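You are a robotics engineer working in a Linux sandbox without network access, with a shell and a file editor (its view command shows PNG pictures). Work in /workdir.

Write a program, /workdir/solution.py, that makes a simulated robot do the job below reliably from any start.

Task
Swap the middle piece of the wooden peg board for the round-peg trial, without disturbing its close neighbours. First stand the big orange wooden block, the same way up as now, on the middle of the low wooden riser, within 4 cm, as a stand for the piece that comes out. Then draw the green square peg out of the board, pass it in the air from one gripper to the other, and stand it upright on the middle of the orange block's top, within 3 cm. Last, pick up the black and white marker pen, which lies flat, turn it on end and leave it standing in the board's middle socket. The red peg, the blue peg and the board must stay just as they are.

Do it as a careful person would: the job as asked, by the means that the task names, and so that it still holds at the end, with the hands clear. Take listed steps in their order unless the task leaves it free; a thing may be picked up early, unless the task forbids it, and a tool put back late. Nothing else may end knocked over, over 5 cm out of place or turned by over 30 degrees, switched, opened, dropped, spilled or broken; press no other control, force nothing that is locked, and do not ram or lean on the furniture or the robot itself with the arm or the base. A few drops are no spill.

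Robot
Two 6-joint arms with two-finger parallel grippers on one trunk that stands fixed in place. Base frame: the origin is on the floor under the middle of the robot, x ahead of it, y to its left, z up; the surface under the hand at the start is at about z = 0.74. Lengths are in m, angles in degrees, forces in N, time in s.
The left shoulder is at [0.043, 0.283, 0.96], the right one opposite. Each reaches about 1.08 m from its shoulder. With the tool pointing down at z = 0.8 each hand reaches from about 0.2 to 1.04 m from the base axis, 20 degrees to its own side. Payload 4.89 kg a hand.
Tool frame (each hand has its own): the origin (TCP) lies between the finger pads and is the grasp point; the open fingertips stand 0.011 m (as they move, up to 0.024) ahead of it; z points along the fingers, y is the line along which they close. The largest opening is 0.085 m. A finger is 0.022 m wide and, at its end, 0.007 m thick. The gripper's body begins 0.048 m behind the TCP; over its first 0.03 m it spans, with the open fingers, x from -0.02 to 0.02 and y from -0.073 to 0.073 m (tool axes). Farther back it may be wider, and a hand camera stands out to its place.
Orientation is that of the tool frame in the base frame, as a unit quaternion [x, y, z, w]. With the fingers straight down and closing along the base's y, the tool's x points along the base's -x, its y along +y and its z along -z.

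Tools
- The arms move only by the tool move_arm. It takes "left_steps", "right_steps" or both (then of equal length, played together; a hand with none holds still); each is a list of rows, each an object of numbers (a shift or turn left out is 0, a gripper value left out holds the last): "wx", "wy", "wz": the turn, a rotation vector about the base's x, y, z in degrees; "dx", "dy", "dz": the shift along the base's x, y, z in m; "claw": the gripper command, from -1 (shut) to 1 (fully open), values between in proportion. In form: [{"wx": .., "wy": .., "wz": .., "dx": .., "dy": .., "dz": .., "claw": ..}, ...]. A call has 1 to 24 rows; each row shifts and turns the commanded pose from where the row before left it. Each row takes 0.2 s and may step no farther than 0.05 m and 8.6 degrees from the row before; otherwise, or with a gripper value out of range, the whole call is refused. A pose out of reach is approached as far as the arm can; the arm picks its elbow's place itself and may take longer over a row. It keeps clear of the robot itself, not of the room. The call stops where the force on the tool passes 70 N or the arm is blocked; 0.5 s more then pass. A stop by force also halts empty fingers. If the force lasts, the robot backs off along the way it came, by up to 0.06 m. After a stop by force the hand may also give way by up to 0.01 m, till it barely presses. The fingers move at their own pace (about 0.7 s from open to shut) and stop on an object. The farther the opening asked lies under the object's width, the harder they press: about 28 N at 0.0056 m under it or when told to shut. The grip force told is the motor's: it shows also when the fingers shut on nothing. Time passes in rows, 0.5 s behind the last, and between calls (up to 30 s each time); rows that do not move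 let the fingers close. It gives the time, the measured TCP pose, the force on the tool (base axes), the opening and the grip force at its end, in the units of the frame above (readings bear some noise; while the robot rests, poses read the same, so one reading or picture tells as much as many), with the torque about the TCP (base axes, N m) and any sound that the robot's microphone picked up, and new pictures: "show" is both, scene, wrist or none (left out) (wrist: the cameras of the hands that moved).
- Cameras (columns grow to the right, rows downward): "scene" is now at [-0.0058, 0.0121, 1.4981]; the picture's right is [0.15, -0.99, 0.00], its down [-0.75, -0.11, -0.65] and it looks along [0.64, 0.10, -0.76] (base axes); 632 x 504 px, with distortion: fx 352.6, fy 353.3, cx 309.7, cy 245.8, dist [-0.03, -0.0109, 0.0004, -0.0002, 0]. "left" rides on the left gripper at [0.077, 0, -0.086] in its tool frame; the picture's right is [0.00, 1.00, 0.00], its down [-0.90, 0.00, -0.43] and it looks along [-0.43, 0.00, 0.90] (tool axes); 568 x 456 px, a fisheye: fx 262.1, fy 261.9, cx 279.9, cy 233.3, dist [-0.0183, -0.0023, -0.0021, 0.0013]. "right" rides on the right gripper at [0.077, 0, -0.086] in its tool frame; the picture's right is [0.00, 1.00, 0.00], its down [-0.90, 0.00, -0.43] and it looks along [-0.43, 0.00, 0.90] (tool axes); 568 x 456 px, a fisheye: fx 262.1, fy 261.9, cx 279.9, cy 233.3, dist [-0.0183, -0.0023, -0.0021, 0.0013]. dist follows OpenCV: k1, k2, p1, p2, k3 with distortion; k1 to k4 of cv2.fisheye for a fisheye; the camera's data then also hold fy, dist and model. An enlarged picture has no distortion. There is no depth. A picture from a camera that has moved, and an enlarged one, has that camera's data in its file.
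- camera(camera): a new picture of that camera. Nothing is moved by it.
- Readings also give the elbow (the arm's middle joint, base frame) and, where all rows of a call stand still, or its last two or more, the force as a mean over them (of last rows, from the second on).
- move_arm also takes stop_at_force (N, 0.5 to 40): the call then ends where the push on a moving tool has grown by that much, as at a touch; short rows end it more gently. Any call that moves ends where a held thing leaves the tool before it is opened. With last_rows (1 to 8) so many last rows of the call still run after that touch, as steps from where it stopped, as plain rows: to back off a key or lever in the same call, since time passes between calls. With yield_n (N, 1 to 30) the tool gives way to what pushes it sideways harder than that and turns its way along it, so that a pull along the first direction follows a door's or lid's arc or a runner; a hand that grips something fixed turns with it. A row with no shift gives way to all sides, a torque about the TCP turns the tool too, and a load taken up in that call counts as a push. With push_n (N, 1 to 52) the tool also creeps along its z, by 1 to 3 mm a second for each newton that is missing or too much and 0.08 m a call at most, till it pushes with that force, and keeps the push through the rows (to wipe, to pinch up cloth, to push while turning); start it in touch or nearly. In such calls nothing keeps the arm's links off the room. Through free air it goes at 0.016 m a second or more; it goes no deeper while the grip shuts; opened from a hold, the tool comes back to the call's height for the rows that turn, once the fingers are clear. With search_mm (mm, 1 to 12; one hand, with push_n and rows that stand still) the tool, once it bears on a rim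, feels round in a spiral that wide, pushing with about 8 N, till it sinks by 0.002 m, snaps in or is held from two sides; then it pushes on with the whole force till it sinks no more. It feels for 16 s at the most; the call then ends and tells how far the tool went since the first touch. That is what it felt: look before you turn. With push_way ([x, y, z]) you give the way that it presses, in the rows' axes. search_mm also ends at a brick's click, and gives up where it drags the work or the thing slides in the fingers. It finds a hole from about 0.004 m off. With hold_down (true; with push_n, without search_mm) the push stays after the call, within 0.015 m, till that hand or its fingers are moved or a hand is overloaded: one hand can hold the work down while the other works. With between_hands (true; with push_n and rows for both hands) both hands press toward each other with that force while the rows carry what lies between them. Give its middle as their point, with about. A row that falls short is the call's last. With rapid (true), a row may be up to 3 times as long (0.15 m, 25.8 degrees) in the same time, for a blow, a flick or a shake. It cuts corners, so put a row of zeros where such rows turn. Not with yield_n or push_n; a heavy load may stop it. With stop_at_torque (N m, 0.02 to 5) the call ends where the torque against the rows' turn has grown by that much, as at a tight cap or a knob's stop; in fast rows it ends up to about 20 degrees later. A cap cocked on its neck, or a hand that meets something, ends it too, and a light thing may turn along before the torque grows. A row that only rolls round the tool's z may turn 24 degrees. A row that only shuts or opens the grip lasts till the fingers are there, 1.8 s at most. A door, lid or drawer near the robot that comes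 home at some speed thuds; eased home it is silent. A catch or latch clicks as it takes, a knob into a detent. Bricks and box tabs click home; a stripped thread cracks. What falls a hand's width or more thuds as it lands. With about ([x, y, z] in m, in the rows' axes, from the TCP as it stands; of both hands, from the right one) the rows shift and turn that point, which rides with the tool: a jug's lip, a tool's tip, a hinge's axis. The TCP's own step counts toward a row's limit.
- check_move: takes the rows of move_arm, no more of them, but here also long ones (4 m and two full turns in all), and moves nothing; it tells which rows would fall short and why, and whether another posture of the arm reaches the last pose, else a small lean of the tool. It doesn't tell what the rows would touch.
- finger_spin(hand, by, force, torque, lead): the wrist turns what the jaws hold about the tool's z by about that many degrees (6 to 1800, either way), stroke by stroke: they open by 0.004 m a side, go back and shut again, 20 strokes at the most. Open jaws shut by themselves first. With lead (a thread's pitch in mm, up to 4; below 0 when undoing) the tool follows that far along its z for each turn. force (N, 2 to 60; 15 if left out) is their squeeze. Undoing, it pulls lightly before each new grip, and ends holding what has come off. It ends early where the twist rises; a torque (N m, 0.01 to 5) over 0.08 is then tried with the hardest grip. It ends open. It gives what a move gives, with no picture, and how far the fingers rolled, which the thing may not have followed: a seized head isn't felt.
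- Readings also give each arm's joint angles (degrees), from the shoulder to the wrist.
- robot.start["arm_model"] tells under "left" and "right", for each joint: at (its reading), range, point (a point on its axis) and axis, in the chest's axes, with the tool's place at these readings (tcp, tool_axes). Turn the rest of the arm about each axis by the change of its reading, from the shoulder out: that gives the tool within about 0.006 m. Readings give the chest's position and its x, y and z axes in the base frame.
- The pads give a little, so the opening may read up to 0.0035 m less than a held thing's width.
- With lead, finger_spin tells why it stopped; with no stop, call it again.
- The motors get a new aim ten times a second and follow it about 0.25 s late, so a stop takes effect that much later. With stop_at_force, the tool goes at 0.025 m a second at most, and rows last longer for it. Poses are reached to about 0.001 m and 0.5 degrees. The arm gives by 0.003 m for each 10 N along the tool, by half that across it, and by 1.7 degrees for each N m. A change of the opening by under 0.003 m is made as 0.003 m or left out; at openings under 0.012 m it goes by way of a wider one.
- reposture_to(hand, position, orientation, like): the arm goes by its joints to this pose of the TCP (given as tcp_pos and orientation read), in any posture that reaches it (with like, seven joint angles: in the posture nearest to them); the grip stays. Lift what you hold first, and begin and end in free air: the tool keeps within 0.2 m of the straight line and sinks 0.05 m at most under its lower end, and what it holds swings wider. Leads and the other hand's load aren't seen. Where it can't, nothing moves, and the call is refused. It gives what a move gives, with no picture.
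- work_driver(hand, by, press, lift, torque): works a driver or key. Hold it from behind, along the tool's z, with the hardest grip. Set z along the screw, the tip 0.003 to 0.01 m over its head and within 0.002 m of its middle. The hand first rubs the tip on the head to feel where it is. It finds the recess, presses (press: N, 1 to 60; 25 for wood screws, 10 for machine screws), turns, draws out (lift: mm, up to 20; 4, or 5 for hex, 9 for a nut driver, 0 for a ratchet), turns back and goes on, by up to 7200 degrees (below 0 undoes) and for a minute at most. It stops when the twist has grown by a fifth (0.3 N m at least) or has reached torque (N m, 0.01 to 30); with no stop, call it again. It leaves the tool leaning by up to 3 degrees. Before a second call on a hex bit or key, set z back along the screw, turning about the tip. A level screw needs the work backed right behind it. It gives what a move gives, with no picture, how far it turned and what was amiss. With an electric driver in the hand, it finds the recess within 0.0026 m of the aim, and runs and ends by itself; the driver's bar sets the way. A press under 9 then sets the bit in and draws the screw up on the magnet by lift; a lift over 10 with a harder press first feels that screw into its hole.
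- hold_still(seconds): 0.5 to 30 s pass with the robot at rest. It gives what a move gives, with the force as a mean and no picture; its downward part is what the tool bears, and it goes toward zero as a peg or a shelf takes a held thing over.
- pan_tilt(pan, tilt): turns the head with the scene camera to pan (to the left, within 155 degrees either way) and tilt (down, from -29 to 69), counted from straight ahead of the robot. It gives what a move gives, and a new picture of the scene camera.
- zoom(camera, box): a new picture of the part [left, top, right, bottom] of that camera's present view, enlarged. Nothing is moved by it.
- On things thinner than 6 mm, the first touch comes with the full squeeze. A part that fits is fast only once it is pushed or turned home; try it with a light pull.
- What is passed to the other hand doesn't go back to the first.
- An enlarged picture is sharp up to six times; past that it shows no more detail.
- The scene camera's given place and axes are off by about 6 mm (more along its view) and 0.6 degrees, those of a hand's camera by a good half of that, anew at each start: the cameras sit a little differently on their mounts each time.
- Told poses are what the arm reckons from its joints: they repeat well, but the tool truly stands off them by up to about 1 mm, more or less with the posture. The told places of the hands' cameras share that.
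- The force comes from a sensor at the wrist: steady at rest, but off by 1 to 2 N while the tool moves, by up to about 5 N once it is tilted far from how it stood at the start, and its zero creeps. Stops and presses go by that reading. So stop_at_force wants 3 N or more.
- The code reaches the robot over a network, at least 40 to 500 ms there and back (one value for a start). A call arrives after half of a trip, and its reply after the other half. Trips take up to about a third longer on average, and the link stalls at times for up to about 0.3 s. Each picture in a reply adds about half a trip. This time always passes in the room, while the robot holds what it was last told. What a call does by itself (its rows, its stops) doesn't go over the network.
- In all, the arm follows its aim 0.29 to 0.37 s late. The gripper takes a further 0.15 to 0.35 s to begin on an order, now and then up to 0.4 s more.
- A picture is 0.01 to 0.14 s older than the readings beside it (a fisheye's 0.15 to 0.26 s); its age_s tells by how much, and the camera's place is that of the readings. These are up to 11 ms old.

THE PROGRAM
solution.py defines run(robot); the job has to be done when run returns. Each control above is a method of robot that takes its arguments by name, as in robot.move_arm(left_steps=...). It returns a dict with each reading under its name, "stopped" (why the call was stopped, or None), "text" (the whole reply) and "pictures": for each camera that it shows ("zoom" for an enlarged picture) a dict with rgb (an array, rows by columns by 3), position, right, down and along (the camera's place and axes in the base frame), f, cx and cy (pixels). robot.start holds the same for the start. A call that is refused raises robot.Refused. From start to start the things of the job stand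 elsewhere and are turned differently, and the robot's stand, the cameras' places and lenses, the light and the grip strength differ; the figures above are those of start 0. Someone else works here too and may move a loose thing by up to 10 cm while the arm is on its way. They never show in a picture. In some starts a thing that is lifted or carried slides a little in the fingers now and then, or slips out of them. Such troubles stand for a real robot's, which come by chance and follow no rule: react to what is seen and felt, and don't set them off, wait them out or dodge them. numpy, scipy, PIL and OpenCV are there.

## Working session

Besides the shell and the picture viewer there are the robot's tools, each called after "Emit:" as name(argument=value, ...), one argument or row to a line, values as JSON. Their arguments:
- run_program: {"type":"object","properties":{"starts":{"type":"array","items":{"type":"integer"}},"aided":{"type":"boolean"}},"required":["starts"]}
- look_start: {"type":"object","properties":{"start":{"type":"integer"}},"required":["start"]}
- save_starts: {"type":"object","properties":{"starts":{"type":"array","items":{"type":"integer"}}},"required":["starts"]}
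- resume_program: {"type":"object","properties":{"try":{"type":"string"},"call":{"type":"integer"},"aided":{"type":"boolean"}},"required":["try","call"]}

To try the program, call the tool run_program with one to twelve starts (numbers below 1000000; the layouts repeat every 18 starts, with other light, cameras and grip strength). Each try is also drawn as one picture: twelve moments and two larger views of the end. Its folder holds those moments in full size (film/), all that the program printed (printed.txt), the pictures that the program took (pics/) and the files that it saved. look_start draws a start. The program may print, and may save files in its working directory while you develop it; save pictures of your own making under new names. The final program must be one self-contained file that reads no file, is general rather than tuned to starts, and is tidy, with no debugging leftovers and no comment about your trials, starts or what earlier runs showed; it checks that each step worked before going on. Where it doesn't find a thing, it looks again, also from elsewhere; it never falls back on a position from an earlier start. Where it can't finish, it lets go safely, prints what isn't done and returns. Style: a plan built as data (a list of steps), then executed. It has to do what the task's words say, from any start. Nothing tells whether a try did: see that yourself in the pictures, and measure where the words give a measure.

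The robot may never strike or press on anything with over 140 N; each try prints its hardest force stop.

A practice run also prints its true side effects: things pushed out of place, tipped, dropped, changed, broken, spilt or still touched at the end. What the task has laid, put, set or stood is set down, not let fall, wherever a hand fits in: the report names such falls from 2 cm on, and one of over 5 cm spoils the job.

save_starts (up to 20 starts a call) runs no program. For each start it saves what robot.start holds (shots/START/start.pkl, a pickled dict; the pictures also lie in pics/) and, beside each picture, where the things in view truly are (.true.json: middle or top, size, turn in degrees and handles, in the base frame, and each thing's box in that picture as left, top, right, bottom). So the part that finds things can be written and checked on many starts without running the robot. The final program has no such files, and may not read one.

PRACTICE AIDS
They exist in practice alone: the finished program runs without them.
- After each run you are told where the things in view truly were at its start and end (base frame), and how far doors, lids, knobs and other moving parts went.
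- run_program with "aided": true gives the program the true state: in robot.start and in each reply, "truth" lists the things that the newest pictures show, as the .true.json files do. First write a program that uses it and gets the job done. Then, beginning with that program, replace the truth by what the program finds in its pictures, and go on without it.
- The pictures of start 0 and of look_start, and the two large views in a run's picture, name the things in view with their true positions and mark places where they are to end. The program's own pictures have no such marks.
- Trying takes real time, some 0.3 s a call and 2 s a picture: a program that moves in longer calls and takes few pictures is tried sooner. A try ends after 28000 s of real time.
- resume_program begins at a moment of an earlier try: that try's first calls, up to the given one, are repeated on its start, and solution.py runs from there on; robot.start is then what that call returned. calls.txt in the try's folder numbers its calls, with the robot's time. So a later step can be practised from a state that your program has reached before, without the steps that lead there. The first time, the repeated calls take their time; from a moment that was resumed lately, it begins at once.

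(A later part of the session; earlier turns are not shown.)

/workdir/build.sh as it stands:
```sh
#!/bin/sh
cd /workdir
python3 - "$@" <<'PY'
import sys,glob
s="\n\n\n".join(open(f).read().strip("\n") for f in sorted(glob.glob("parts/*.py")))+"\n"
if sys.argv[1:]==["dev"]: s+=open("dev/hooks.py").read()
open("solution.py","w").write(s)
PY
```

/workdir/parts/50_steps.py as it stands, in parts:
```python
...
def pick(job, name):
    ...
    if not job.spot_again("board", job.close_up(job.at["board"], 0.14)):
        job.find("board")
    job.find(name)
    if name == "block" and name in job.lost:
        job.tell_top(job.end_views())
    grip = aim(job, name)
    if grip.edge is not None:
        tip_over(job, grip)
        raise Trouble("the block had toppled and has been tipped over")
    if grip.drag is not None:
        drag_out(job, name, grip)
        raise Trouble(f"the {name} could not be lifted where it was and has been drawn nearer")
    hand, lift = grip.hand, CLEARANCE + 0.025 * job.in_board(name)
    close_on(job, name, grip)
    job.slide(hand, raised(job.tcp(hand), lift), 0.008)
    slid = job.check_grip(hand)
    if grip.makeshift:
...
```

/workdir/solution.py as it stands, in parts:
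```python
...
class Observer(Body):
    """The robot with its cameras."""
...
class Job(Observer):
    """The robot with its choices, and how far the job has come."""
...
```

```bash
cd /workdir; for s in 502 511 517; do echo "== $s"; grep -E '^(DROP|IS|pick up|stand the|Not|Trace|FAKED|The job)|choose_grip' runs/050_start$s/printed.txt | sed -e 's/pick up the orange block: //; s/stand the block on the middle of the riser: //; s/the block could not be lifted where it was and has been drawn nearer/drag/; s/the block had toppled and has been tipped over/tip/; s/.*choose_grip block//; s/ False.*//; s/  */ /g' | cut -c1-64 | tr '\n' '|' | cut -c1-1000; echo; done
```

```text
== 502
 right [ 0.388 0.055 0.82 12.782 -0.092 -28.032]|faked|IS [0.946, -0.136, 0.859] -139.0 0|FAKED| right [ 0.924 -0.121 0.93 130.513 -35. -0. ]|tip|IS [0.909, -0.094, 0.84] -139.0 90| right [ 0.938 -0.137 0.891 -49.536 35. 0. ]|tip|IS [0.944, -0.135, 0.859] -143.0 0| right [ 0.948 -0.136 0.887 -143.556 0.114 -17.885]|The job is done.|

== 511
 left [ 0.439 0.23 0.829 13.607 0.106 -44.044]|faked|IS [0.995, 0.04, 0.859] 129.0 0|FAKED| left [ 0.97 0.028 0.929 -139.663 35. -0. ]|tip|IS [0.953, 0.005, 0.84] 130.0 90| left [ 0.95 0.011 0.893 130.624 0. -40. ]|drag|IS [0.923, -0.012, 0.84] 130.0 90| left [ 0.956 0.027 0.891 40.7 -35. -0. ]| right [ 0.961 -0.075 0.893 9.863 0. 40. ]|drag|IS [0.929, -0.007, 0.84] 132.0 90| left [ 0.962 0.033 0.891 42.501 -35. 0. ]|tip|IS [0.962, 0.038, 0.859] 128.0 0| left [ 0.965 0.04 0.9 -51.224 0.116 43.851]|The job is done.|

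== 517
 right [ 0.346 -0.044 0.829 93.987 -0.082 -43.983]|the block slid in the fingers| right [ 0.346 -0.044 0.828 94.493 -0.037 -43.993]|the block slipped out of the right hand|IS [0.52, -0.137, 0.786] 31.0 0| right [ 0.521 -0.139 0.828 31.089 -0.139 -44.117]|faked|IS [0.995, -0.095, 0.859] -130.0 0|FAKED| right [ 0.972 -0.084 0.929 140.842 -35. -0. ]|tip|IS [0.956, -0.064, 0.84] -130.0 90| left [ 0.953 -0.06 0.892 -39.865 0. 40. ]|drag|IS [0.93, -0.038, 0.84] -130.0 90| right [ 0.959 -0.076 0.892 -40.369 35. 0. ]|tip|IS [0.971, -0.073, 0.859] -134.0 0| right [ 0.967 -0.073 0.898 -134.126 0.066 -35.954]|The job is done.|
```

```bash
cd /workdir; grep -n pan_tilt runs/049_start495/calls.txt | sed -n 4,9p | tr '\n' ';'; ./build.sh dev; cat >> solution.py <<'E'

PLAN=PLAN[:4]
_init=Job.__init__
def init(self,robot):
    _init(self,robot); self.lost["block"]=np.eye(4)
Job.__init__=init
_find=Observer.find
def find(self,name,*a):
    try: _find(self,name,*a)
    finally:
        if name=="block" and name in self.lost: t=self.true["block"]; print("IS",t["centre"],t["yaw"],t["tilt"])
Observer.find=find
E
grep -E "drawn nearer" -A2 runs/049_start495/printed.txt | cut -c1-60
```

```text
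14:14 23.0 s pan_tilt;16:16 25.4 s pan_tilt;52:52 99.6 s pan_tilt;54:54 101.9 s pan_tilt;56:56 105.2 s pan_tilt;59:59 112.9 s pan_tilt;pick up the orange block: the block could not be lifted wher
 245.7 spot board True err [ 0.1 -0.  -0.4] true tilt 0 m 1.
 247.9 spot block True err [ 0.4 -0.4  0.9] true tilt 90 m 0
```

```bash
cd /workdir; awk '$2>243 && $2<250' runs/049_start495/calls.txt | tr '\n' ';'
```

```text
123 244.5 s move_arm;124 245.7 s hold_still;125 245.9 s zoom;126 247.9 s pan_tilt;
```

Emit:
resume_program(
  try="049_start495",
  call=126,
  aided=true,
)

```text
start 495: the program ran to its end; ended at 444 s after 114 calls; force stops 0; side effects: none; picture: runs/051_start495/film.png
truly, at the start (base frame, m): wooden block middle [0.465, -0.16, 0.786], turned -102.0 degrees; wooden riser top [0.874, -0.288, 0.813], turned -90.0 degrees; green square peg middle [0.558, -0.15, 0.794], turned -90.0 degrees; marker pen middle [0.448, 0.261, 0.749], turned -128.0 degrees; middle peg socket top [0.558, -0.15, 0.752], turned -90.0 degrees; red square peg middle [0.558, -0.08, 0.794], turned -90.0 degrees; blue square peg middle [0.558, -0.22, 0.794], turned -90.0 degrees; peg board middle [0.558, -0.15, 0.761], turned -90.0 degrees; wooden riser middle [0.874, -0.288, 0.776], turned -90.0 degrees
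truly, at the end (base frame, m): wooden block middle [0.874, -0.287, 0.859], turned -120.0 degrees; wooden riser top [0.874, -0.288, 0.813], turned -90.0 degrees; green square peg middle [0.558, -0.15, 0.794], turned -90.0 degrees; marker pen middle [0.448, 0.261, 0.749], turned -128.0 degrees; middle peg socket top [0.558, -0.15, 0.752], turned -90.0 degrees; red square peg middle [0.558, -0.08, 0.794], turned -90.0 degrees; blue square peg middle [0.558, -0.22, 0.794], turned -90.0 degrees; wooden riser middle [0.874, -0.288, 0.776], turned -90.0 degrees; thin hex key middle [0.525, 0.49, 0.741], turned 97.0 degrees; peg board middle [0.558, -0.15, 0.761], turned -90.0 degrees; wooden cube middle [0.61, 0.81, 0.765], turned -78.0 degrees
```

```bash
cd /workdir; grep -E '^(DROP|IS|pick up|stand the|Not|Trace|FAKED|The job|find the)|choose_grip|still_there' runs/051_start495/printed.txt | sed -e 's/pick up the orange block: //; s/stand the block on the middle of the riser: //; s/the block could not be lifted where it was and has been drawn nearer/drag/; s/the block had toppled and has been tipped over/tip/; s/.*choose_grip block//; s/ False.*//; s/  */ /g' | cut -c1-64 | tr '\n' '|' | cut -c1-1500
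```

```text
IS [0.5, -0.376, 0.807] -45.0 90|IS [0.5, -0.376, 0.807] -45.0 90|IS [0.5, -0.376, 0.807] -45.0 90| right [ 0.549 -0.381 0.898 -4.293 0. -0. ]| 362.8 still_there block True m 0.92|tip|IS [0.576, -0.382, 0.786] 175.0 0| right [ 0.577 -0.382 0.807 -5.596 -0.235 -0.246]| 401.4 still_there block True m 0.99|The job is done.|
```

```bash
cd /workdir; ./build.sh; cp -r parts dev/parts_v15; cp solution.py dev/solution_v15.py; awk 'length>120{print FILENAME": "FNR}' solution.py; python3 -c "import ast;ast.parse(open('solution.py').read())"; grep -cE 'open\(|pickle|truth|FAKE|DROP|hooks' solution.py; tail -3 solution.py; diff dev/solution_v14.py solution.py | grep -c '^>'
```

```text
0
        if thing and not job.holder(thing):
            index = [step.thing for step in PLAN].index(thing)
    print("The job is done.")
19
```

Emit:
run_program(
  starts=[1048,1049,1050,1051,1052,1053,1054,1055,1056,1057,1058,1059],
)

```text
start 1048: the program ran to its end; ended at 491 s after 217 calls; force stops 0; side effects: none; picture: runs/052_start1048/film.png
truly, at the start (base frame, m): wooden block middle [0.301, -0.088, 0.786], turned 48.0 degrees; wooden riser top [0.896, -0.163, 0.813], turned -90.0 degrees; green square peg middle [0.58, -0.025, 0.794], turned -90.0 degrees; marker pen middle [0.281, 0.228, 0.749], turned -155.0 degrees; middle peg socket top [0.58, -0.025, 0.752], turned -90.0 degrees; red square peg middle [0.58, 0.045, 0.794], turned -90.0 degrees; blue square peg middle [0.58, -0.095, 0.794], turned -90.0 degrees; loose 5 mm hex key middle [0.725, 0.321, 0.742], turned -65.0 degrees; peg board middle [0.58, -0.025, 0.761], turned -90.0 degrees; dark hex key middle [0.666, 0.453, 0.741], turned 15.0 degrees; 4 mm hex key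 middle [0.828, 0.343, 0.749], turned -101.0 degrees; 6 mm hex key middle [0.832, 0.344, 0.749], turned -101.0 degrees; 7 mm hex key middle [0.836, 0.35, 0.746], turned -101.0 degrees; hex key holder middle [0.874, 0.36, 0.755], turned -101.0 degrees; 8 mm hex key middle [0.843, 0.361, 0.747], turned -101.0 degrees
truly, at the end (base frame, m): wooden block middle [0.898, -0.162, 0.859], turned -140.0 degrees; wooden riser top [0.896, -0.163, 0.813], turned -90.0 degrees; green square peg middle [0.9, -0.164, 0.948], turned -150.0 degrees; marker pen middle [0.582, -0.025, 0.819], turned -96.0 degrees; middle peg socket top [0.58, -0.025, 0.752], turned -90.0 degrees; red square peg middle [0.58, 0.045, 0.794], turned -90.0 degrees; blue square peg middle [0.58, -0.095, 0.794], turned -90.0 degrees; dark hex key middle [0.666, 0.453, 0.741], turned 15.0 degrees
truly, parts that move: socket screw turns from 0 (shut) to 270 (open) degrees: 0 at the start, 0 to 0 on the way, 0 at the end
The job is done.

start 1049: the program ran to its end; ended at 376 s after 215 calls; force stops 0; side effects: none; picture: runs/052_start1049/film.png
truly, at the start (base frame, m): wooden block middle [0.316, -0.05, 0.786], turned 57.0 degrees; wooden riser top [0.815, -0.138, 0.813], turned -90.0 degrees; green square peg middle [0.499, 0.0, 0.794], turned -90.0 degrees; marker pen middle [0.369, 0.351, 0.749], turned -110.0 degrees; middle peg socket top [0.499, 0.0, 0.752], turned -90.0 degrees; red square peg middle [0.499, 0.07, 0.794], turned -90.0 degrees; blue square peg middle [0.499, -0.07, 0.794], turned -90.0 degrees; loose 5 mm hex key middle [0.725, 0.421, 0.742], turned -65.0 degrees; dark hex key middle [0.666, 0.553, 0.741], turned 15.0 degrees; 4 mm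 hex key middle [0.828, 0.443, 0.749], turned -101.0 degrees; wooden riser middle [0.815, -0.138, 0.776], turned -90.0 degrees; 6 mm hex key middle [0.832, 0.444, 0.749], turned -101.0 degrees; 7 mm hex key middle [0.836, 0.45, 0.746], turned -101.0 degrees; hex key holder middle [0.874, 0.46, 0.755], turned -101.0 degrees; 8 mm hex key middle [0.843, 0.461, 0.747], turned -101.0 degrees; peg board middle [0.499, 0.0, 0.761], turned -90.0 degrees
truly, at the end (base frame, m): wooden block middle [0.817, -0.138, 0.859], turned 30.0 degrees; wooden riser top [0.815, -0.138, 0.813], turned -90.0 degrees; green square peg middle [0.822, -0.138, 0.948], turned -160.0 degrees; marker pen middle [0.498, 0.0, 0.819], turned -94.0 degrees; middle peg socket top [0.499, 0.0, 0.752], turned -90.0 degrees; red square peg middle [0.499, 0.07, 0.794], turned -90.0 degrees; blue square peg middle [0.499, -0.07, 0.794], turned -90.0 degrees; thin hex key middle [0.475, 0.64, 0.741], turned 97.0 degrees; dark hex key middle [0.666, 0.553, 0.741], turned 15.0 degrees
The job is done.

start 1050: the program ran to its end; ended at 397 s after 218 calls; force stops 0; side effects: none; picture: runs/052_start1050/film.png
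truly, at the start (base frame, m): wooden block middle [0.354, -0.042, 0.786], turned 61.0 degrees; wooden riser top [0.946, -0.168, 0.813], turned -90.0 degrees; green square peg middle [0.63, -0.03, 0.794], turned -90.0 degrees; marker pen middle [0.425, 0.209, 0.749], turned 125.0 degrees; middle peg socket top [0.63, -0.03, 0.752], turned -90.0 degrees; red square peg middle [0.63, 0.04, 0.794], turned -90.0 degrees; blue square peg middle [0.63, -0.1, 0.794], turned -90.0 degrees; peg board middle [0.63, -0.03, 0.761], turned -90.0 degrees; loose 5 mm hex key middle [0.775, 0.321, 0.742], turned -65.0 degrees; dark hex key middle [0.716, 0.453, 0.741], turned 15.0 degrees
truly, at the end (base frame, m): wooden block middle [0.946, -0.166, 0.859], turned -140.0 degrees; wooden riser top [0.946, -0.168, 0.813], turned -90.0 degrees; green square peg middle [0.945, -0.166, 0.948], turned -150.0 degrees; marker pen middle [0.63, -0.03, 0.819], turned -96.0 degrees; middle peg socket top [0.63, -0.03, 0.752], turned -90.0 degrees; red square peg middle [0.63, 0.04, 0.794], turned -90.0 degrees; blue square peg middle [0.63, -0.1, 0.794], turned -90.0 degrees; thin hex key middle [0.525, 0.54, 0.741], turned 97.0 degrees
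truly, parts that move: socket screw turns from 0 (shut) to 270 (open) degrees: 0 at the start, 0 to 0 on the way, 0 at the end
The job is done.

start 1051: the program ran to its end; ended at 422 s after 224 calls; force stops 0; side effects: none; picture: runs/052_start1051/film.png
truly, at the start (base frame, m): wooden block middle [0.439, 0.232, 0.786], turned 13.0 degrees; wooden riser top [0.996, 0.04, 0.813], turned -90.0 degrees; green square peg middle [0.68, 0.179, 0.794], turned -90.0 degrees; marker pen middle [0.409, 0.489, 0.749], turned 159.0 degrees; middle peg socket top [0.68, 0.179, 0.752], turned -90.0 degrees; red square peg middle [0.68, 0.249, 0.794], turned -90.0 degrees; blue square peg middle [0.68, 0.109, 0.794], turned -90.0 degrees; thin hex key middle [0.575, 0.64, 0.741], turned 97.0 degrees
truly, at the end (base frame, m): wooden block middle [0.997, 0.041, 0.859], turned 139.0 degrees; wooden riser top [0.996, 0.04, 0.813], turned -90.0 degrees; green square peg middle [0.997, 0.041, 0.948], turned -40.0 degrees; marker pen middle [0.68, 0.179, 0.819], turned -95.0 degrees; middle peg socket top [0.68, 0.179, 0.752], turned -90.0 degrees; red square peg middle [0.68, 0.249, 0.794], turned -90.0 degrees; blue square peg middle [0.68, 0.109, 0.794], turned -90.0 degrees
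The job is done.

start 1052: the program ran to its end; ended at 413 s after 251 calls; force stops 0; side effects: none; picture: runs/052_start1052/film.png
truly, at the start (base frame, m): wooden block middle [0.439, 0.293, 0.786], turned 13.0 degrees; wooden riser top [0.996, 0.101, 0.813], turned -90.0 degrees; green square peg middle [0.68, 0.24, 0.794], turned -90.0 degrees; marker pen middle [0.441, 0.595, 0.749], turned 90.0 degrees; middle peg socket top [0.68, 0.24, 0.752], turned -90.0 degrees; red square peg middle [0.68, 0.31, 0.794], turned -90.0 degrees; blue square peg middle [0.68, 0.17, 0.794], turned -90.0 degrees; peg board middle [0.68, 0.24, 0.761], turned -90.0 degrees; thin hex key middle [0.575, 0.69, 0.741], turned 97.0 degrees
truly, at the end (base frame, m): wooden block middle [0.995, 0.1, 0.859], turned 130.0 degrees; wooden riser top [0.996, 0.101, 0.813], turned -90.0 degrees; green square peg middle [0.998, 0.099, 0.948], turned -40.0 degrees; marker pen middle [0.68, 0.24, 0.819], turned 96.0 degrees; middle peg socket top [0.68, 0.24, 0.752], turned -90.0 degrees; red square peg middle [0.68, 0.31, 0.794], turned -90.0 degrees; blue square peg middle [0.68, 0.17, 0.794], turned -90.0 degrees
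pick up the orange block: the block slid in the fingers
The job is done.

start 1053: the program ran to its end; ended at 320 s after 195 calls; force stops 0; side effects: none; picture: runs/052_start1053/film.png
truly, at the start (base frame, m): wooden block middle [0.465, -0.16, 0.786], turned -102.0 degrees; wooden riser top [0.874, -0.288, 0.813], turned -90.0 degrees; green square peg middle [0.558, -0.15, 0.794], turned -90.0 degrees; marker pen middle [0.448, 0.261, 0.749], turned -128.0 degrees; middle peg socket top [0.558, -0.15, 0.752], turned -90.0 degrees; red square peg middle [0.558, -0.08, 0.794], turned -90.0 degrees; blue square peg middle [0.558, -0.22, 0.794], turned -90.0 degrees; peg board middle [0.558, -0.15, 0.761], turned -90.0 degrees; wooden riser middle [0.874, -0.288, 0.776], turned -90.0 degrees; loose 5 mm hex key middle [0.775, 0.271, 0.742], turned -65.0 degrees
truly, at the end (base frame, m): wooden block middle [0.874, -0.287, 0.859], turned -130.0 degrees; wooden riser top [0.874, -0.288, 0.813], turned -90.0 degrees; green square peg middle [0.874, -0.287, 0.948], turned -161.0 degrees; marker pen middle [0.558, -0.15, 0.819], turned -86.0 degrees; middle peg socket top [0.558, -0.15, 0.752], turned -90.0 degrees; red square peg middle [0.558, -0.08, 0.794], turned -90.0 degrees; blue square peg middle [0.558, -0.22, 0.794], turned -90.0 degrees; thin hex key middle [0.525, 0.49, 0.741], turned 97.0 degrees; wooden cube middle [0.61, 0.81, 0.765], turned -78.0 degrees
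truly, parts that move: socket screw turns from 0 (shut) to 270 (open) degrees: 0 at the start, 0 to 0 on the way, 0 at the end
The job is done.

start 1054: the program ran to its end; ended at 430 s after 237 calls; force stops 0; side effects: none; picture: runs/052_start1054/film.png
truly, at the start (base frame, m): wooden block middle [0.384, -0.201, 0.786], turned -87.0 degrees; wooden riser top [0.946, -0.247, 0.813], turned -90.0 degrees; green square peg middle [0.63, -0.109, 0.794], turned -90.0 degrees; marker pen middle [0.348, 0.295, 0.749], turned 70.0 degrees; middle peg socket top [0.63, -0.109, 0.752], turned -90.0 degrees; red square peg middle [0.63, -0.039, 0.794], turned -90.0 degrees; blue square peg middle [0.63, -0.179, 0.794], turned -90.0 degrees; peg board middle [0.63, -0.109, 0.761], turned -90.0 degrees
truly, at the end (base frame, m): wooden block middle [0.948, -0.248, 0.859], turned -30.0 degrees; green square peg middle [0.95, -0.249, 0.948], turned 169.0 degrees; marker pen middle [0.629, -0.108, 0.819], turned -85.0 degrees; middle peg socket top [0.63, -0.109, 0.752], turned -90.0 degrees; red square peg middle [0.63, -0.039, 0.794], turned -90.0 degrees; blue square peg middle [0.63, -0.179, 0.794], turned -90.0 degrees
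stand the pen in the middle socket: the pen slipped out of the left hand
The job is done.

start 1055: the program ran to its end; ended at 437 s after 226 calls; force stops 0; side effects: none; picture: runs/052_start1055/film.png
truly, at the start (base frame, m): wooden block middle [0.382, -0.145, 0.786], turned -55.0 degrees; wooden riser top [0.896, -0.22, 0.813], turned -90.0 degrees; green square peg middle [0.58, -0.082, 0.794], turned -90.0 degrees; marker pen middle [0.291, 0.241, 0.749], turned 177.0 degrees; middle peg socket top [0.58, -0.082, 0.752], turned -90.0 degrees; red square peg middle [0.58, -0.012, 0.794], turned -90.0 degrees; blue square peg middle [0.58, -0.152, 0.794], turned -90.0 degrees; peg board middle [0.58, -0.082, 0.761], turned -90.0 degrees; loose 5 mm hex key middle [0.725, 0.221, 0.742], turned -65.0 degrees
truly, at the end (base frame, m): wooden block middle [0.897, -0.219, 0.859], turned -30.0 degrees; green square peg middle [0.897, -0.218, 0.948], turned -180.0 degrees; marker pen middle [0.581, -0.082, 0.819], turned -93.0 degrees; middle peg socket top [0.58, -0.082, 0.752], turned -90.0 degrees; red square peg middle [0.58, -0.012, 0.794], turned -90.0 degrees; blue square peg middle [0.58, -0.152, 0.794], turned -90.0 degrees; thin hex key middle [0.475, 0.44, 0.741], turned 97.0 degrees; wooden cube middle [0.56, 0.76, 0.765], turned -78.0 degrees
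truly, parts that move: socket screw turns from 0 (shut) to 270 (open) degrees: 0 at the start, 0 to 0 on the way, 0 at the end
The job is done.

start 1056: the program ran to its end; ended at 661 s after 367 calls; force stops 0; side effects: none; picture: runs/052_start1056/film.png
truly, at the start (base frame, m): wooden block middle [0.389, 0.275, 0.786], turned 13.0 degrees; wooden riser top [0.946, 0.083, 0.813], turned -90.0 degrees; green square peg middle [0.63, 0.222, 0.794], turned -90.0 degrees; marker pen middle [0.501, 0.393, 0.749], turned -126.0 degrees; middle peg socket top [0.63, 0.222, 0.752], turned -90.0 degrees; red square peg middle [0.63, 0.292, 0.794], turned -90.0 degrees; blue square peg middle [0.63, 0.152, 0.794], turned -90.0 degrees; thin hex key middle [0.525, 0.69, 0.741], turned 97.0 degrees; dark hex key middle [0.716, 0.603, 0.741], turned 15.0 degrees; peg board middle [0.63, 0.222, 0.761], turned -90.0 degrees; loose 5 mm hex key middle [0.775, 0.471, 0.742], turned -65.0 degrees
truly, at the end (base frame, m): wooden block middle [0.949, 0.083, 0.859], turned -20.0 degrees; green square peg middle [0.955, 0.084, 0.948], turned 110.0 degrees; marker pen middle [0.629, 0.222, 0.819], turned -86.0 degrees; middle peg socket top [0.63, 0.222, 0.752], turned -90.0 degrees; red square peg middle [0.63, 0.292, 0.794], turned -90.0 degrees; blue square peg middle [0.63, 0.152, 0.794], turned -90.0 degrees
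pick up the orange block: the block is not where it was
stand the block on the middle of the riser: the block slipped out of the left hand
pick up the orange block: the block had toppled and has been tipped over
draw the green peg out of the board: the peg slipped out of the right hand
stand the peg on the middle of the block: the peg slipped out of the left hand
draw the green peg out of the board: the peg could not be lifted where it was and has been drawn nearer
The job is done.

start 1057: the program ran to its end; ended at 587 s after 348 calls; force stops 0; side effects: none; picture: runs/052_start1057/film.png
truly, at the start (base frame, m): wooden block middle [0.345, -0.042, 0.786], turned 94.0 degrees; wooden riser top [0.996, -0.096, 0.813], turned -90.0 degrees; green square peg middle [0.68, 0.042, 0.794], turned -90.0 degrees; marker pen middle [0.556, 0.454, 0.749], turned 12.0 degrees; middle peg socket top [0.68, 0.042, 0.752], turned -90.0 degrees; red square peg middle [0.68, 0.112, 0.794], turned -90.0 degrees; blue square peg middle [0.68, -0.028, 0.794], turned -90.0 degrees; peg board middle [0.68, 0.042, 0.761], turned -90.0 degrees
truly, at the end (base frame, m): wooden block middle [0.997, -0.095, 0.859], turned -130.0 degrees; wooden riser top [0.996, -0.096, 0.813], turned -90.0 degrees; green square peg middle [0.999, -0.095, 0.948], turned -180.0 degrees; marker pen middle [0.681, 0.042, 0.819], turned -84.0 degrees; middle peg socket top [0.68, 0.042, 0.752], turned -90.0 degrees; red square peg middle [0.68, 0.112, 0.794], turned -90.0 degrees; blue square peg middle [0.68, -0.028, 0.794], turned -90.0 degrees; thin hex key middle [0.575, 0.54, 0.741], turned 97.0 degrees
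pick up the orange block: the block slipped out of the right hand
stand the peg on the middle of the block: the peg slipped out of the right hand
stand the pen in the middle socket: the pen slipped out of the left hand
stand the pen in the middle socket: the pen slipped out of the right hand
The job is done.

start 1058: the program ran to its end; ended at 677 s after 348 calls; force stops 0; side effects: none; picture: runs/052_start1058/film.png
truly, at the start (base frame, m): wooden block middle [0.472, -0.012, 0.786], turned -71.0 degrees; wooden riser top [0.946, 0.006, 0.813], turned -90.0 degrees; green square peg middle [0.63, 0.144, 0.794], turned -90.0 degrees; marker pen middle [0.347, 0.316, 0.749], turned 59.0 degrees; middle peg socket top [0.63, 0.144, 0.752], turned -90.0 degrees; red square peg middle [0.63, 0.214, 0.794], turned -90.0 degrees; blue square peg middle [0.63, 0.074, 0.794], turned -90.0 degrees; peg board middle [0.63, 0.144, 0.761], turned -90.0 degrees; loose 5 mm hex key middle [0.775, 0.522, 0.742], turned -65.0 degrees
truly, at the end (base frame, m): wooden block middle [0.948, 0.005, 0.859], turned -50.0 degrees; wooden riser top [0.946, 0.006, 0.813], turned -90.0 degrees; green square peg middle [0.956, 0.005, 0.948], turned -29.0 degrees; marker pen middle [0.632, 0.145, 0.819], turned 96.0 degrees; middle peg socket top [0.63, 0.144, 0.752], turned -90.0 degrees; red square peg middle [0.63, 0.214, 0.794], turned -90.0 degrees; blue square peg middle [0.63, 0.074, 0.794], turned -90.0 degrees; thin hex key middle [0.525, 0.74, 0.741], turned 97.0 degrees
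stand the block on the middle of the riser: the block slipped out of the left hand
pass the peg to the other gripper: the peg slipped out of the right hand
stand the peg on the middle of the block: the peg slipped out of the left hand
draw the green peg out of the board: the peg lay awkwardly and has been shifted
draw the green peg out of the board: the peg slid in the fingers
The job is done.

start 1059: the program ran to its end; ended at 421 s after 242 calls; force stops 0; side effects: none; picture: runs/052_start1059/film.png
truly, at the start (base frame, m): wooden block middle [0.439, 0.244, 0.786], turned 13.0 degrees; wooden riser top [0.996, 0.052, 0.813], turned -90.0 degrees; green square peg middle [0.68, 0.191, 0.794], turned -90.0 degrees; marker pen middle [0.442, 0.575, 0.749], turned 42.0 degrees; middle peg socket top [0.68, 0.191, 0.752], turned -90.0 degrees; red square peg middle [0.68, 0.261, 0.794], turned -90.0 degrees; blue square peg middle [0.68, 0.121, 0.794], turned -90.0 degrees; thin hex key middle [0.575, 0.64, 0.741], turned 97.0 degrees; dark hex key middle [0.766, 0.553, 0.741], turned 15.0 degrees; peg board middle [0.68, 0.191, 0.761], turned -90.0 degrees
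truly, at the end (base frame, m): wooden block middle [0.995, 0.051, 0.859], turned 130.0 degrees; wooden riser top [0.996, 0.052, 0.813], turned -90.0 degrees; green square peg middle [0.996, 0.051, 0.948], turned -50.0 degrees; marker pen middle [0.678, 0.19, 0.819], turned -86.0 degrees; middle peg socket top [0.68, 0.191, 0.752], turned -90.0 degrees; red square peg middle [0.68, 0.261, 0.794], turned -90.0 degrees; blue square peg middle [0.68, 0.121, 0.794], turned -90.0 degrees
pick up the orange block: the block is not where it was
The job is done.
```

View /workdir/runs/052_start1056/film.png

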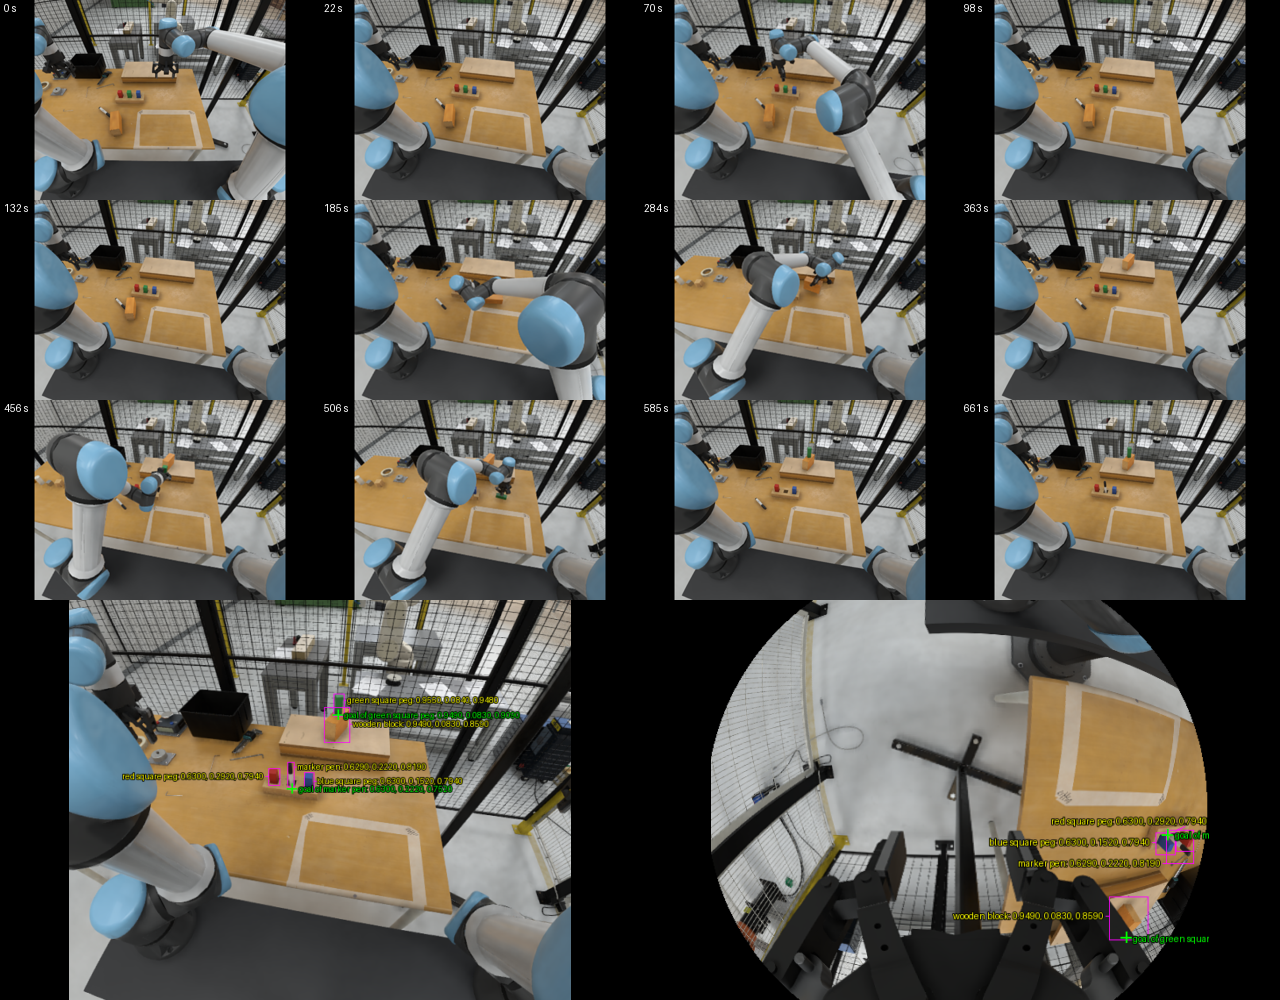

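Emit:
run_program(
  starts=[1060,1061,1062,1063,1064,1065],
)

```text
start 1060: the program ran to its end; ended at 452 s after 222 calls; force stops 0; side effects: none; picture: runs/053_start1060/film.png
truly, at the start (base frame, m): wooden block middle [0.389, 0.054, 0.786], turned 13.0 degrees; wooden riser top [0.946, -0.138, 0.813], turned -90.0 degrees; green square peg middle [0.63, 0.001, 0.794], turned -90.0 degrees; marker pen middle [0.525, 0.183, 0.749], turned 151.0 degrees; middle peg socket top [0.63, 0.001, 0.752], turned -90.0 degrees; red square peg middle [0.63, 0.071, 0.794], turned -90.0 degrees; blue square peg middle [0.63, -0.069, 0.794], turned -90.0 degrees; dark hex key middle [0.716, 0.403, 0.741], turned 15.0 degrees; loose 5 mm hex key middle [0.775, 0.271, 0.742], turned -65.0 degrees; peg board middle [0.63, 0.001, 0.761], turned -90.0 degrees; thin hex key middle [0.525, 0.49, 0.741], turned 97.0 degrees; 4 mm hex key middle [0.878, 0.293, 0.749], turned -101.0 degrees; 6 mm hex key middle [0.882, 0.294, 0.749], turned -101.0 degrees; 7 mm hex key middle [0.885, 0.3, 0.746], turned -101.0 degrees; 8 mm hex key middle [0.893, 0.311, 0.746], turned -101.0 degrees
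truly, at the end (base frame, m): wooden block middle [0.948, -0.136, 0.859], turned -140.0 degrees; wooden riser top [0.946, -0.138, 0.813], turned -90.0 degrees; green square peg middle [0.951, -0.137, 0.948], turned -151.0 degrees; marker pen middle [0.631, 0.001, 0.819], turned 94.0 degrees; middle peg socket top [0.63, 0.001, 0.752], turned -90.0 degrees; red square peg middle [0.63, 0.071, 0.794], turned -90.0 degrees; blue square peg middle [0.63, -0.069, 0.794], turned -90.0 degrees; thin hex key middle [0.525, 0.49, 0.741], turned 97.0 degrees; socket screw middle [0.71, 0.67, 0.779], turned to 0.0 degrees (shut 0.0, open 270.0); wooden cube middle [0.61, 0.81, 0.765], turned -78.0 degrees
truly, parts that move: socket screw turns from 0 (shut) to 270 (open) degrees: 0 at the start, 0 to 0 on the way, 0 at the end
The job is done.

start 1061: the program ran to its end; ended at 380 s after 231 calls; force stops 0; side effects: none; picture: runs/053_start1061/film.png
truly, at the start (base frame, m): wooden block middle [0.439, 0.254, 0.786], turned 13.0 degrees; wooden riser top [0.996, 0.062, 0.813], turned -90.0 degrees; green square peg middle [0.68, 0.201, 0.794], turned -90.0 degrees; marker pen middle [0.534, 0.413, 0.749], turned -111.0 degrees; middle peg socket top [0.68, 0.201, 0.752], turned -90.0 degrees; red square peg middle [0.68, 0.271, 0.794], turned -90.0 degrees; blue square peg middle [0.68, 0.131, 0.794], turned -90.0 degrees; peg board middle [0.68, 0.201, 0.761], turned -90.0 degrees
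truly, at the end (base frame, m): wooden block middle [0.996, 0.061, 0.859], turned 129.0 degrees; wooden riser top [0.996, 0.062, 0.813], turned -90.0 degrees; green square peg middle [1.001, 0.061, 0.948], turned -40.0 degrees; marker pen middle [0.677, 0.201, 0.819], turned -84.0 degrees; middle peg socket top [0.68, 0.201, 0.752], turned -90.0 degrees; red square peg middle [0.68, 0.271, 0.794], turned -90.0 degrees; blue square peg middle [0.68, 0.131, 0.794], turned -90.0 degrees; thin hex key middle [0.575, 0.74, 0.741], turned 97.0 degrees
The job is done.

start 1062: the program ran to its end; ended at 739 s after 394 calls; force stops 0; side effects: none; picture: runs/053_start1062/film.png
truly, at the start (base frame, m): wooden block middle [0.386, -0.149, 0.786], turned -52.0 degrees; wooden riser top [0.821, -0.188, 0.813], turned -90.0 degrees; green square peg middle [0.505, -0.05, 0.794], turned -90.0 degrees; marker pen middle [0.561, 0.401, 0.749], turned -84.0 degrees; middle peg socket top [0.505, -0.05, 0.752], turned -90.0 degrees; red square peg middle [0.505, 0.02, 0.794], turned -90.0 degrees; blue square peg middle [0.505, -0.12, 0.794], turned -90.0 degrees; peg board middle [0.505, -0.05, 0.761], turned -90.0 degrees; wooden riser middle [0.821, -0.188, 0.776], turned -90.0 degrees; loose 5 mm hex key middle [0.725, 0.371, 0.742], turned -65.0 degrees
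truly, at the end (base frame, m): wooden block middle [0.821, -0.189, 0.859], turned 130.0 degrees; wooden riser top [0.821, -0.188, 0.813], turned -90.0 degrees; green square peg middle [0.823, -0.188, 0.948], turned 179.0 degrees; marker pen middle [0.505, -0.05, 0.819], turned -85.0 degrees; middle peg socket top [0.505, -0.05, 0.752], turned -90.0 degrees; red square peg middle [0.505, 0.02, 0.794], turned -90.0 degrees; blue square peg middle [0.505, -0.12, 0.794], turned -90.0 degrees; thin hex key middle [0.475, 0.59, 0.741], turned 97.0 degrees; dark hex key middle [0.666, 0.503, 0.741], turned 15.0 degrees
truly, parts that move: socket screw turns from 0 (shut) to 270 (open) degrees: 0 at the start, 0 to 0 on the way, 0 at the end
stand the block on the middle of the riser: the block slipped out of the right hand
pick up the orange block: the block could not be lifted where it was and has been drawn nearer
pick up the orange block: the block had toppled and has been tipped over
pass the peg to the other gripper: the peg slipped out of the right hand
pass the peg to the other gripper: the peg slipped out of the right hand
draw the green peg out of the board: the peg lay awkwardly and has been shifted
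draw the green peg out of the board: the peg slid in the fingers
The job is done.

start 1063: the program ran to its end; ended at 684 s after 348 calls; force stops 0; side effects: none; picture: runs/053_start1063/film.png
truly, at the start (base frame, m): wooden block middle [0.344, -0.057, 0.786], turned -147.0 degrees; wooden riser top [0.915, -0.188, 0.813], turned -90.0 degrees; green square peg middle [0.599, -0.05, 0.794], turned -90.0 degrees; marker pen middle [0.557, 0.216, 0.749], turned -166.0 degrees; middle peg socket top [0.599, -0.05, 0.752], turned -90.0 degrees; red square peg middle [0.599, 0.02, 0.794], turned -90.0 degrees; blue square peg middle [0.599, -0.12, 0.794], turned -90.0 degrees; peg board middle [0.599, -0.05, 0.761], turned -90.0 degrees; wooden riser middle [0.915, -0.188, 0.776], turned -90.0 degrees
truly, at the end (base frame, m): wooden block middle [0.915, -0.188, 0.859], turned -30.0 degrees; wooden riser top [0.915, -0.188, 0.813], turned -90.0 degrees; green square peg middle [0.915, -0.189, 0.948], turned 80.0 degrees; marker pen middle [0.601, -0.05, 0.819], turned 110.0 degrees; middle peg socket top [0.599, -0.05, 0.752], turned -90.0 degrees; red square peg middle [0.599, 0.02, 0.794], turned -90.0 degrees; blue square peg middle [0.599, -0.12, 0.794], turned -90.0 degrees; thin hex key middle [0.525, 0.59, 0.741], turned 97.0 degrees
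pass the peg to the other gripper: the peg slipped out of the left hand
stand the pen in the middle socket: the pen slipped out of the left hand
stand the pen in the middle socket: the pen slipped out of the left hand
stand the pen in the middle socket: the pen slipped out of the left hand
The job is done.

start 1064: the program ran to its end; ended at 454 s after 240 calls; force stops 0; side effects: none; picture: runs/053_start1064/film.png
truly, at the start (base frame, m): wooden block middle [0.375, -0.136, 0.786], turned 78.0 degrees; wooden riser top [0.908, -0.238, 0.813], turned -90.0 degrees; green square peg middle [0.592, -0.1, 0.794], turned -90.0 degrees; marker pen middle [0.626, 0.212, 0.749], turned -101.0 degrees; middle peg socket top [0.592, -0.1, 0.752], turned -90.0 degrees; red square peg middle [0.592, -0.03, 0.794], turned -90.0 degrees; blue square peg middle [0.592, -0.17, 0.794], turned -90.0 degrees; loose 5 mm hex key middle [0.775, 0.321, 0.742], turned -65.0 degrees; peg board middle [0.592, -0.1, 0.761], turned -90.0 degrees; dark hex key middle [0.716, 0.453, 0.741], turned 15.0 degrees; 4 mm hex key middle [0.878, 0.343, 0.749], turned -101.0 degrees; wooden riser middle [0.908, -0.238, 0.776], turned -90.0 degrees; 6 mm hex key middle [0.882, 0.344, 0.749], turned -101.0 degrees; 7 mm hex key middle [0.886, 0.35, 0.746], turned -101.0 degrees; hex key holder middle [0.924, 0.36, 0.755], turned -101.0 degrees; 8 mm hex key middle [0.893, 0.361, 0.747], turned -101.0 degrees
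truly, at the end (base frame, m): wooden block middle [0.906, -0.237, 0.859], turned -120.0 degrees; wooden riser top [0.908, -0.238, 0.813], turned -90.0 degrees; green square peg middle [0.905, -0.237, 0.948], turned -171.0 degrees; marker pen middle [0.591, -0.1, 0.819], turned -85.0 degrees; middle peg socket top [0.592, -0.1, 0.752], turned -90.0 degrees; red square peg middle [0.592, -0.03, 0.794], turned -90.0 degrees; blue square peg middle [0.592, -0.17, 0.794], turned -90.0 degrees; thin hex key middle [0.525, 0.54, 0.741], turned 97.0 degrees
truly, parts that move: socket screw turns from 0 (shut) to 270 (open) degrees: 0 at the start, 0 to 0 on the way, 0 at the end
The job is done.

start 1065: the program ran to its end; ended at 400 s after 217 calls; force stops 0; side effects: none; picture: runs/053_start1065/film.png
truly, at the start (base frame, m): wooden block middle [0.409, 0.022, 0.786], turned 143.0 degrees; wooden riser top [0.896, 0.049, 0.813], turned -90.0 degrees; green square peg middle [0.58, 0.187, 0.794], turned -90.0 degrees; marker pen middle [0.471, 0.54, 0.749], turned -87.0 degrees; middle peg socket top [0.58, 0.187, 0.752], turned -90.0 degrees; red square peg middle [0.58, 0.257, 0.794], turned -90.0 degrees; blue square peg middle [0.58, 0.117, 0.794], turned -90.0 degrees; peg board middle [0.58, 0.187, 0.761], turned -90.0 degrees; loose 5 mm hex key middle [0.725, 0.471, 0.742], turned -65.0 degrees; dark hex key middle [0.666, 0.603, 0.741], turned 15.0 degrees; thin hex key middle [0.475, 0.69, 0.741], turned 97.0 degrees; 4 mm hex key middle [0.828, 0.493, 0.749], turned -101.0 degrees; 6 mm hex key middle [0.832, 0.494, 0.749], turned -101.0 degrees; 7 mm hex key middle [0.835, 0.501, 0.746], turned -101.0 degrees
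truly, at the end (base frame, m): wooden block middle [0.893, 0.049, 0.859], turned -50.0 degrees; wooden riser top [0.896, 0.049, 0.813], turned -90.0 degrees; green square peg middle [0.89, 0.05, 0.948], turned -30.0 degrees; marker pen middle [0.578, 0.187, 0.819], turned -85.0 degrees; middle peg socket top [0.58, 0.187, 0.752], turned -90.0 degrees; red square peg middle [0.58, 0.257, 0.794], turned -90.0 degrees; blue square peg middle [0.58, 0.117, 0.794], turned -90.0 degrees; thin hex key middle [0.475, 0.69, 0.741], turned 97.0 degrees; dark hex key middle [0.666, 0.603, 0.741], turned 15.0 degrees
truly, parts that move: socket screw turns from 0 (shut) to 270 (open) degrees: 0 at the start, 0 to 0 on the way, 0 at the end
The job is done.
```

```bash
cd /workdir && cmp solution.py dev/solution_v15.py && echo same && python3 -m py_compile solution.py && echo compiles && wc -l solution.py && grep -nE "open\(|pickle|np\.load|imread|imwrite|truth" solution.py; ls -d */ | head -50
```

```text
same
compiles
1965 solution.py
__pycache__/
dev/
parts/
pics/
runs/
shots/
start0/
```

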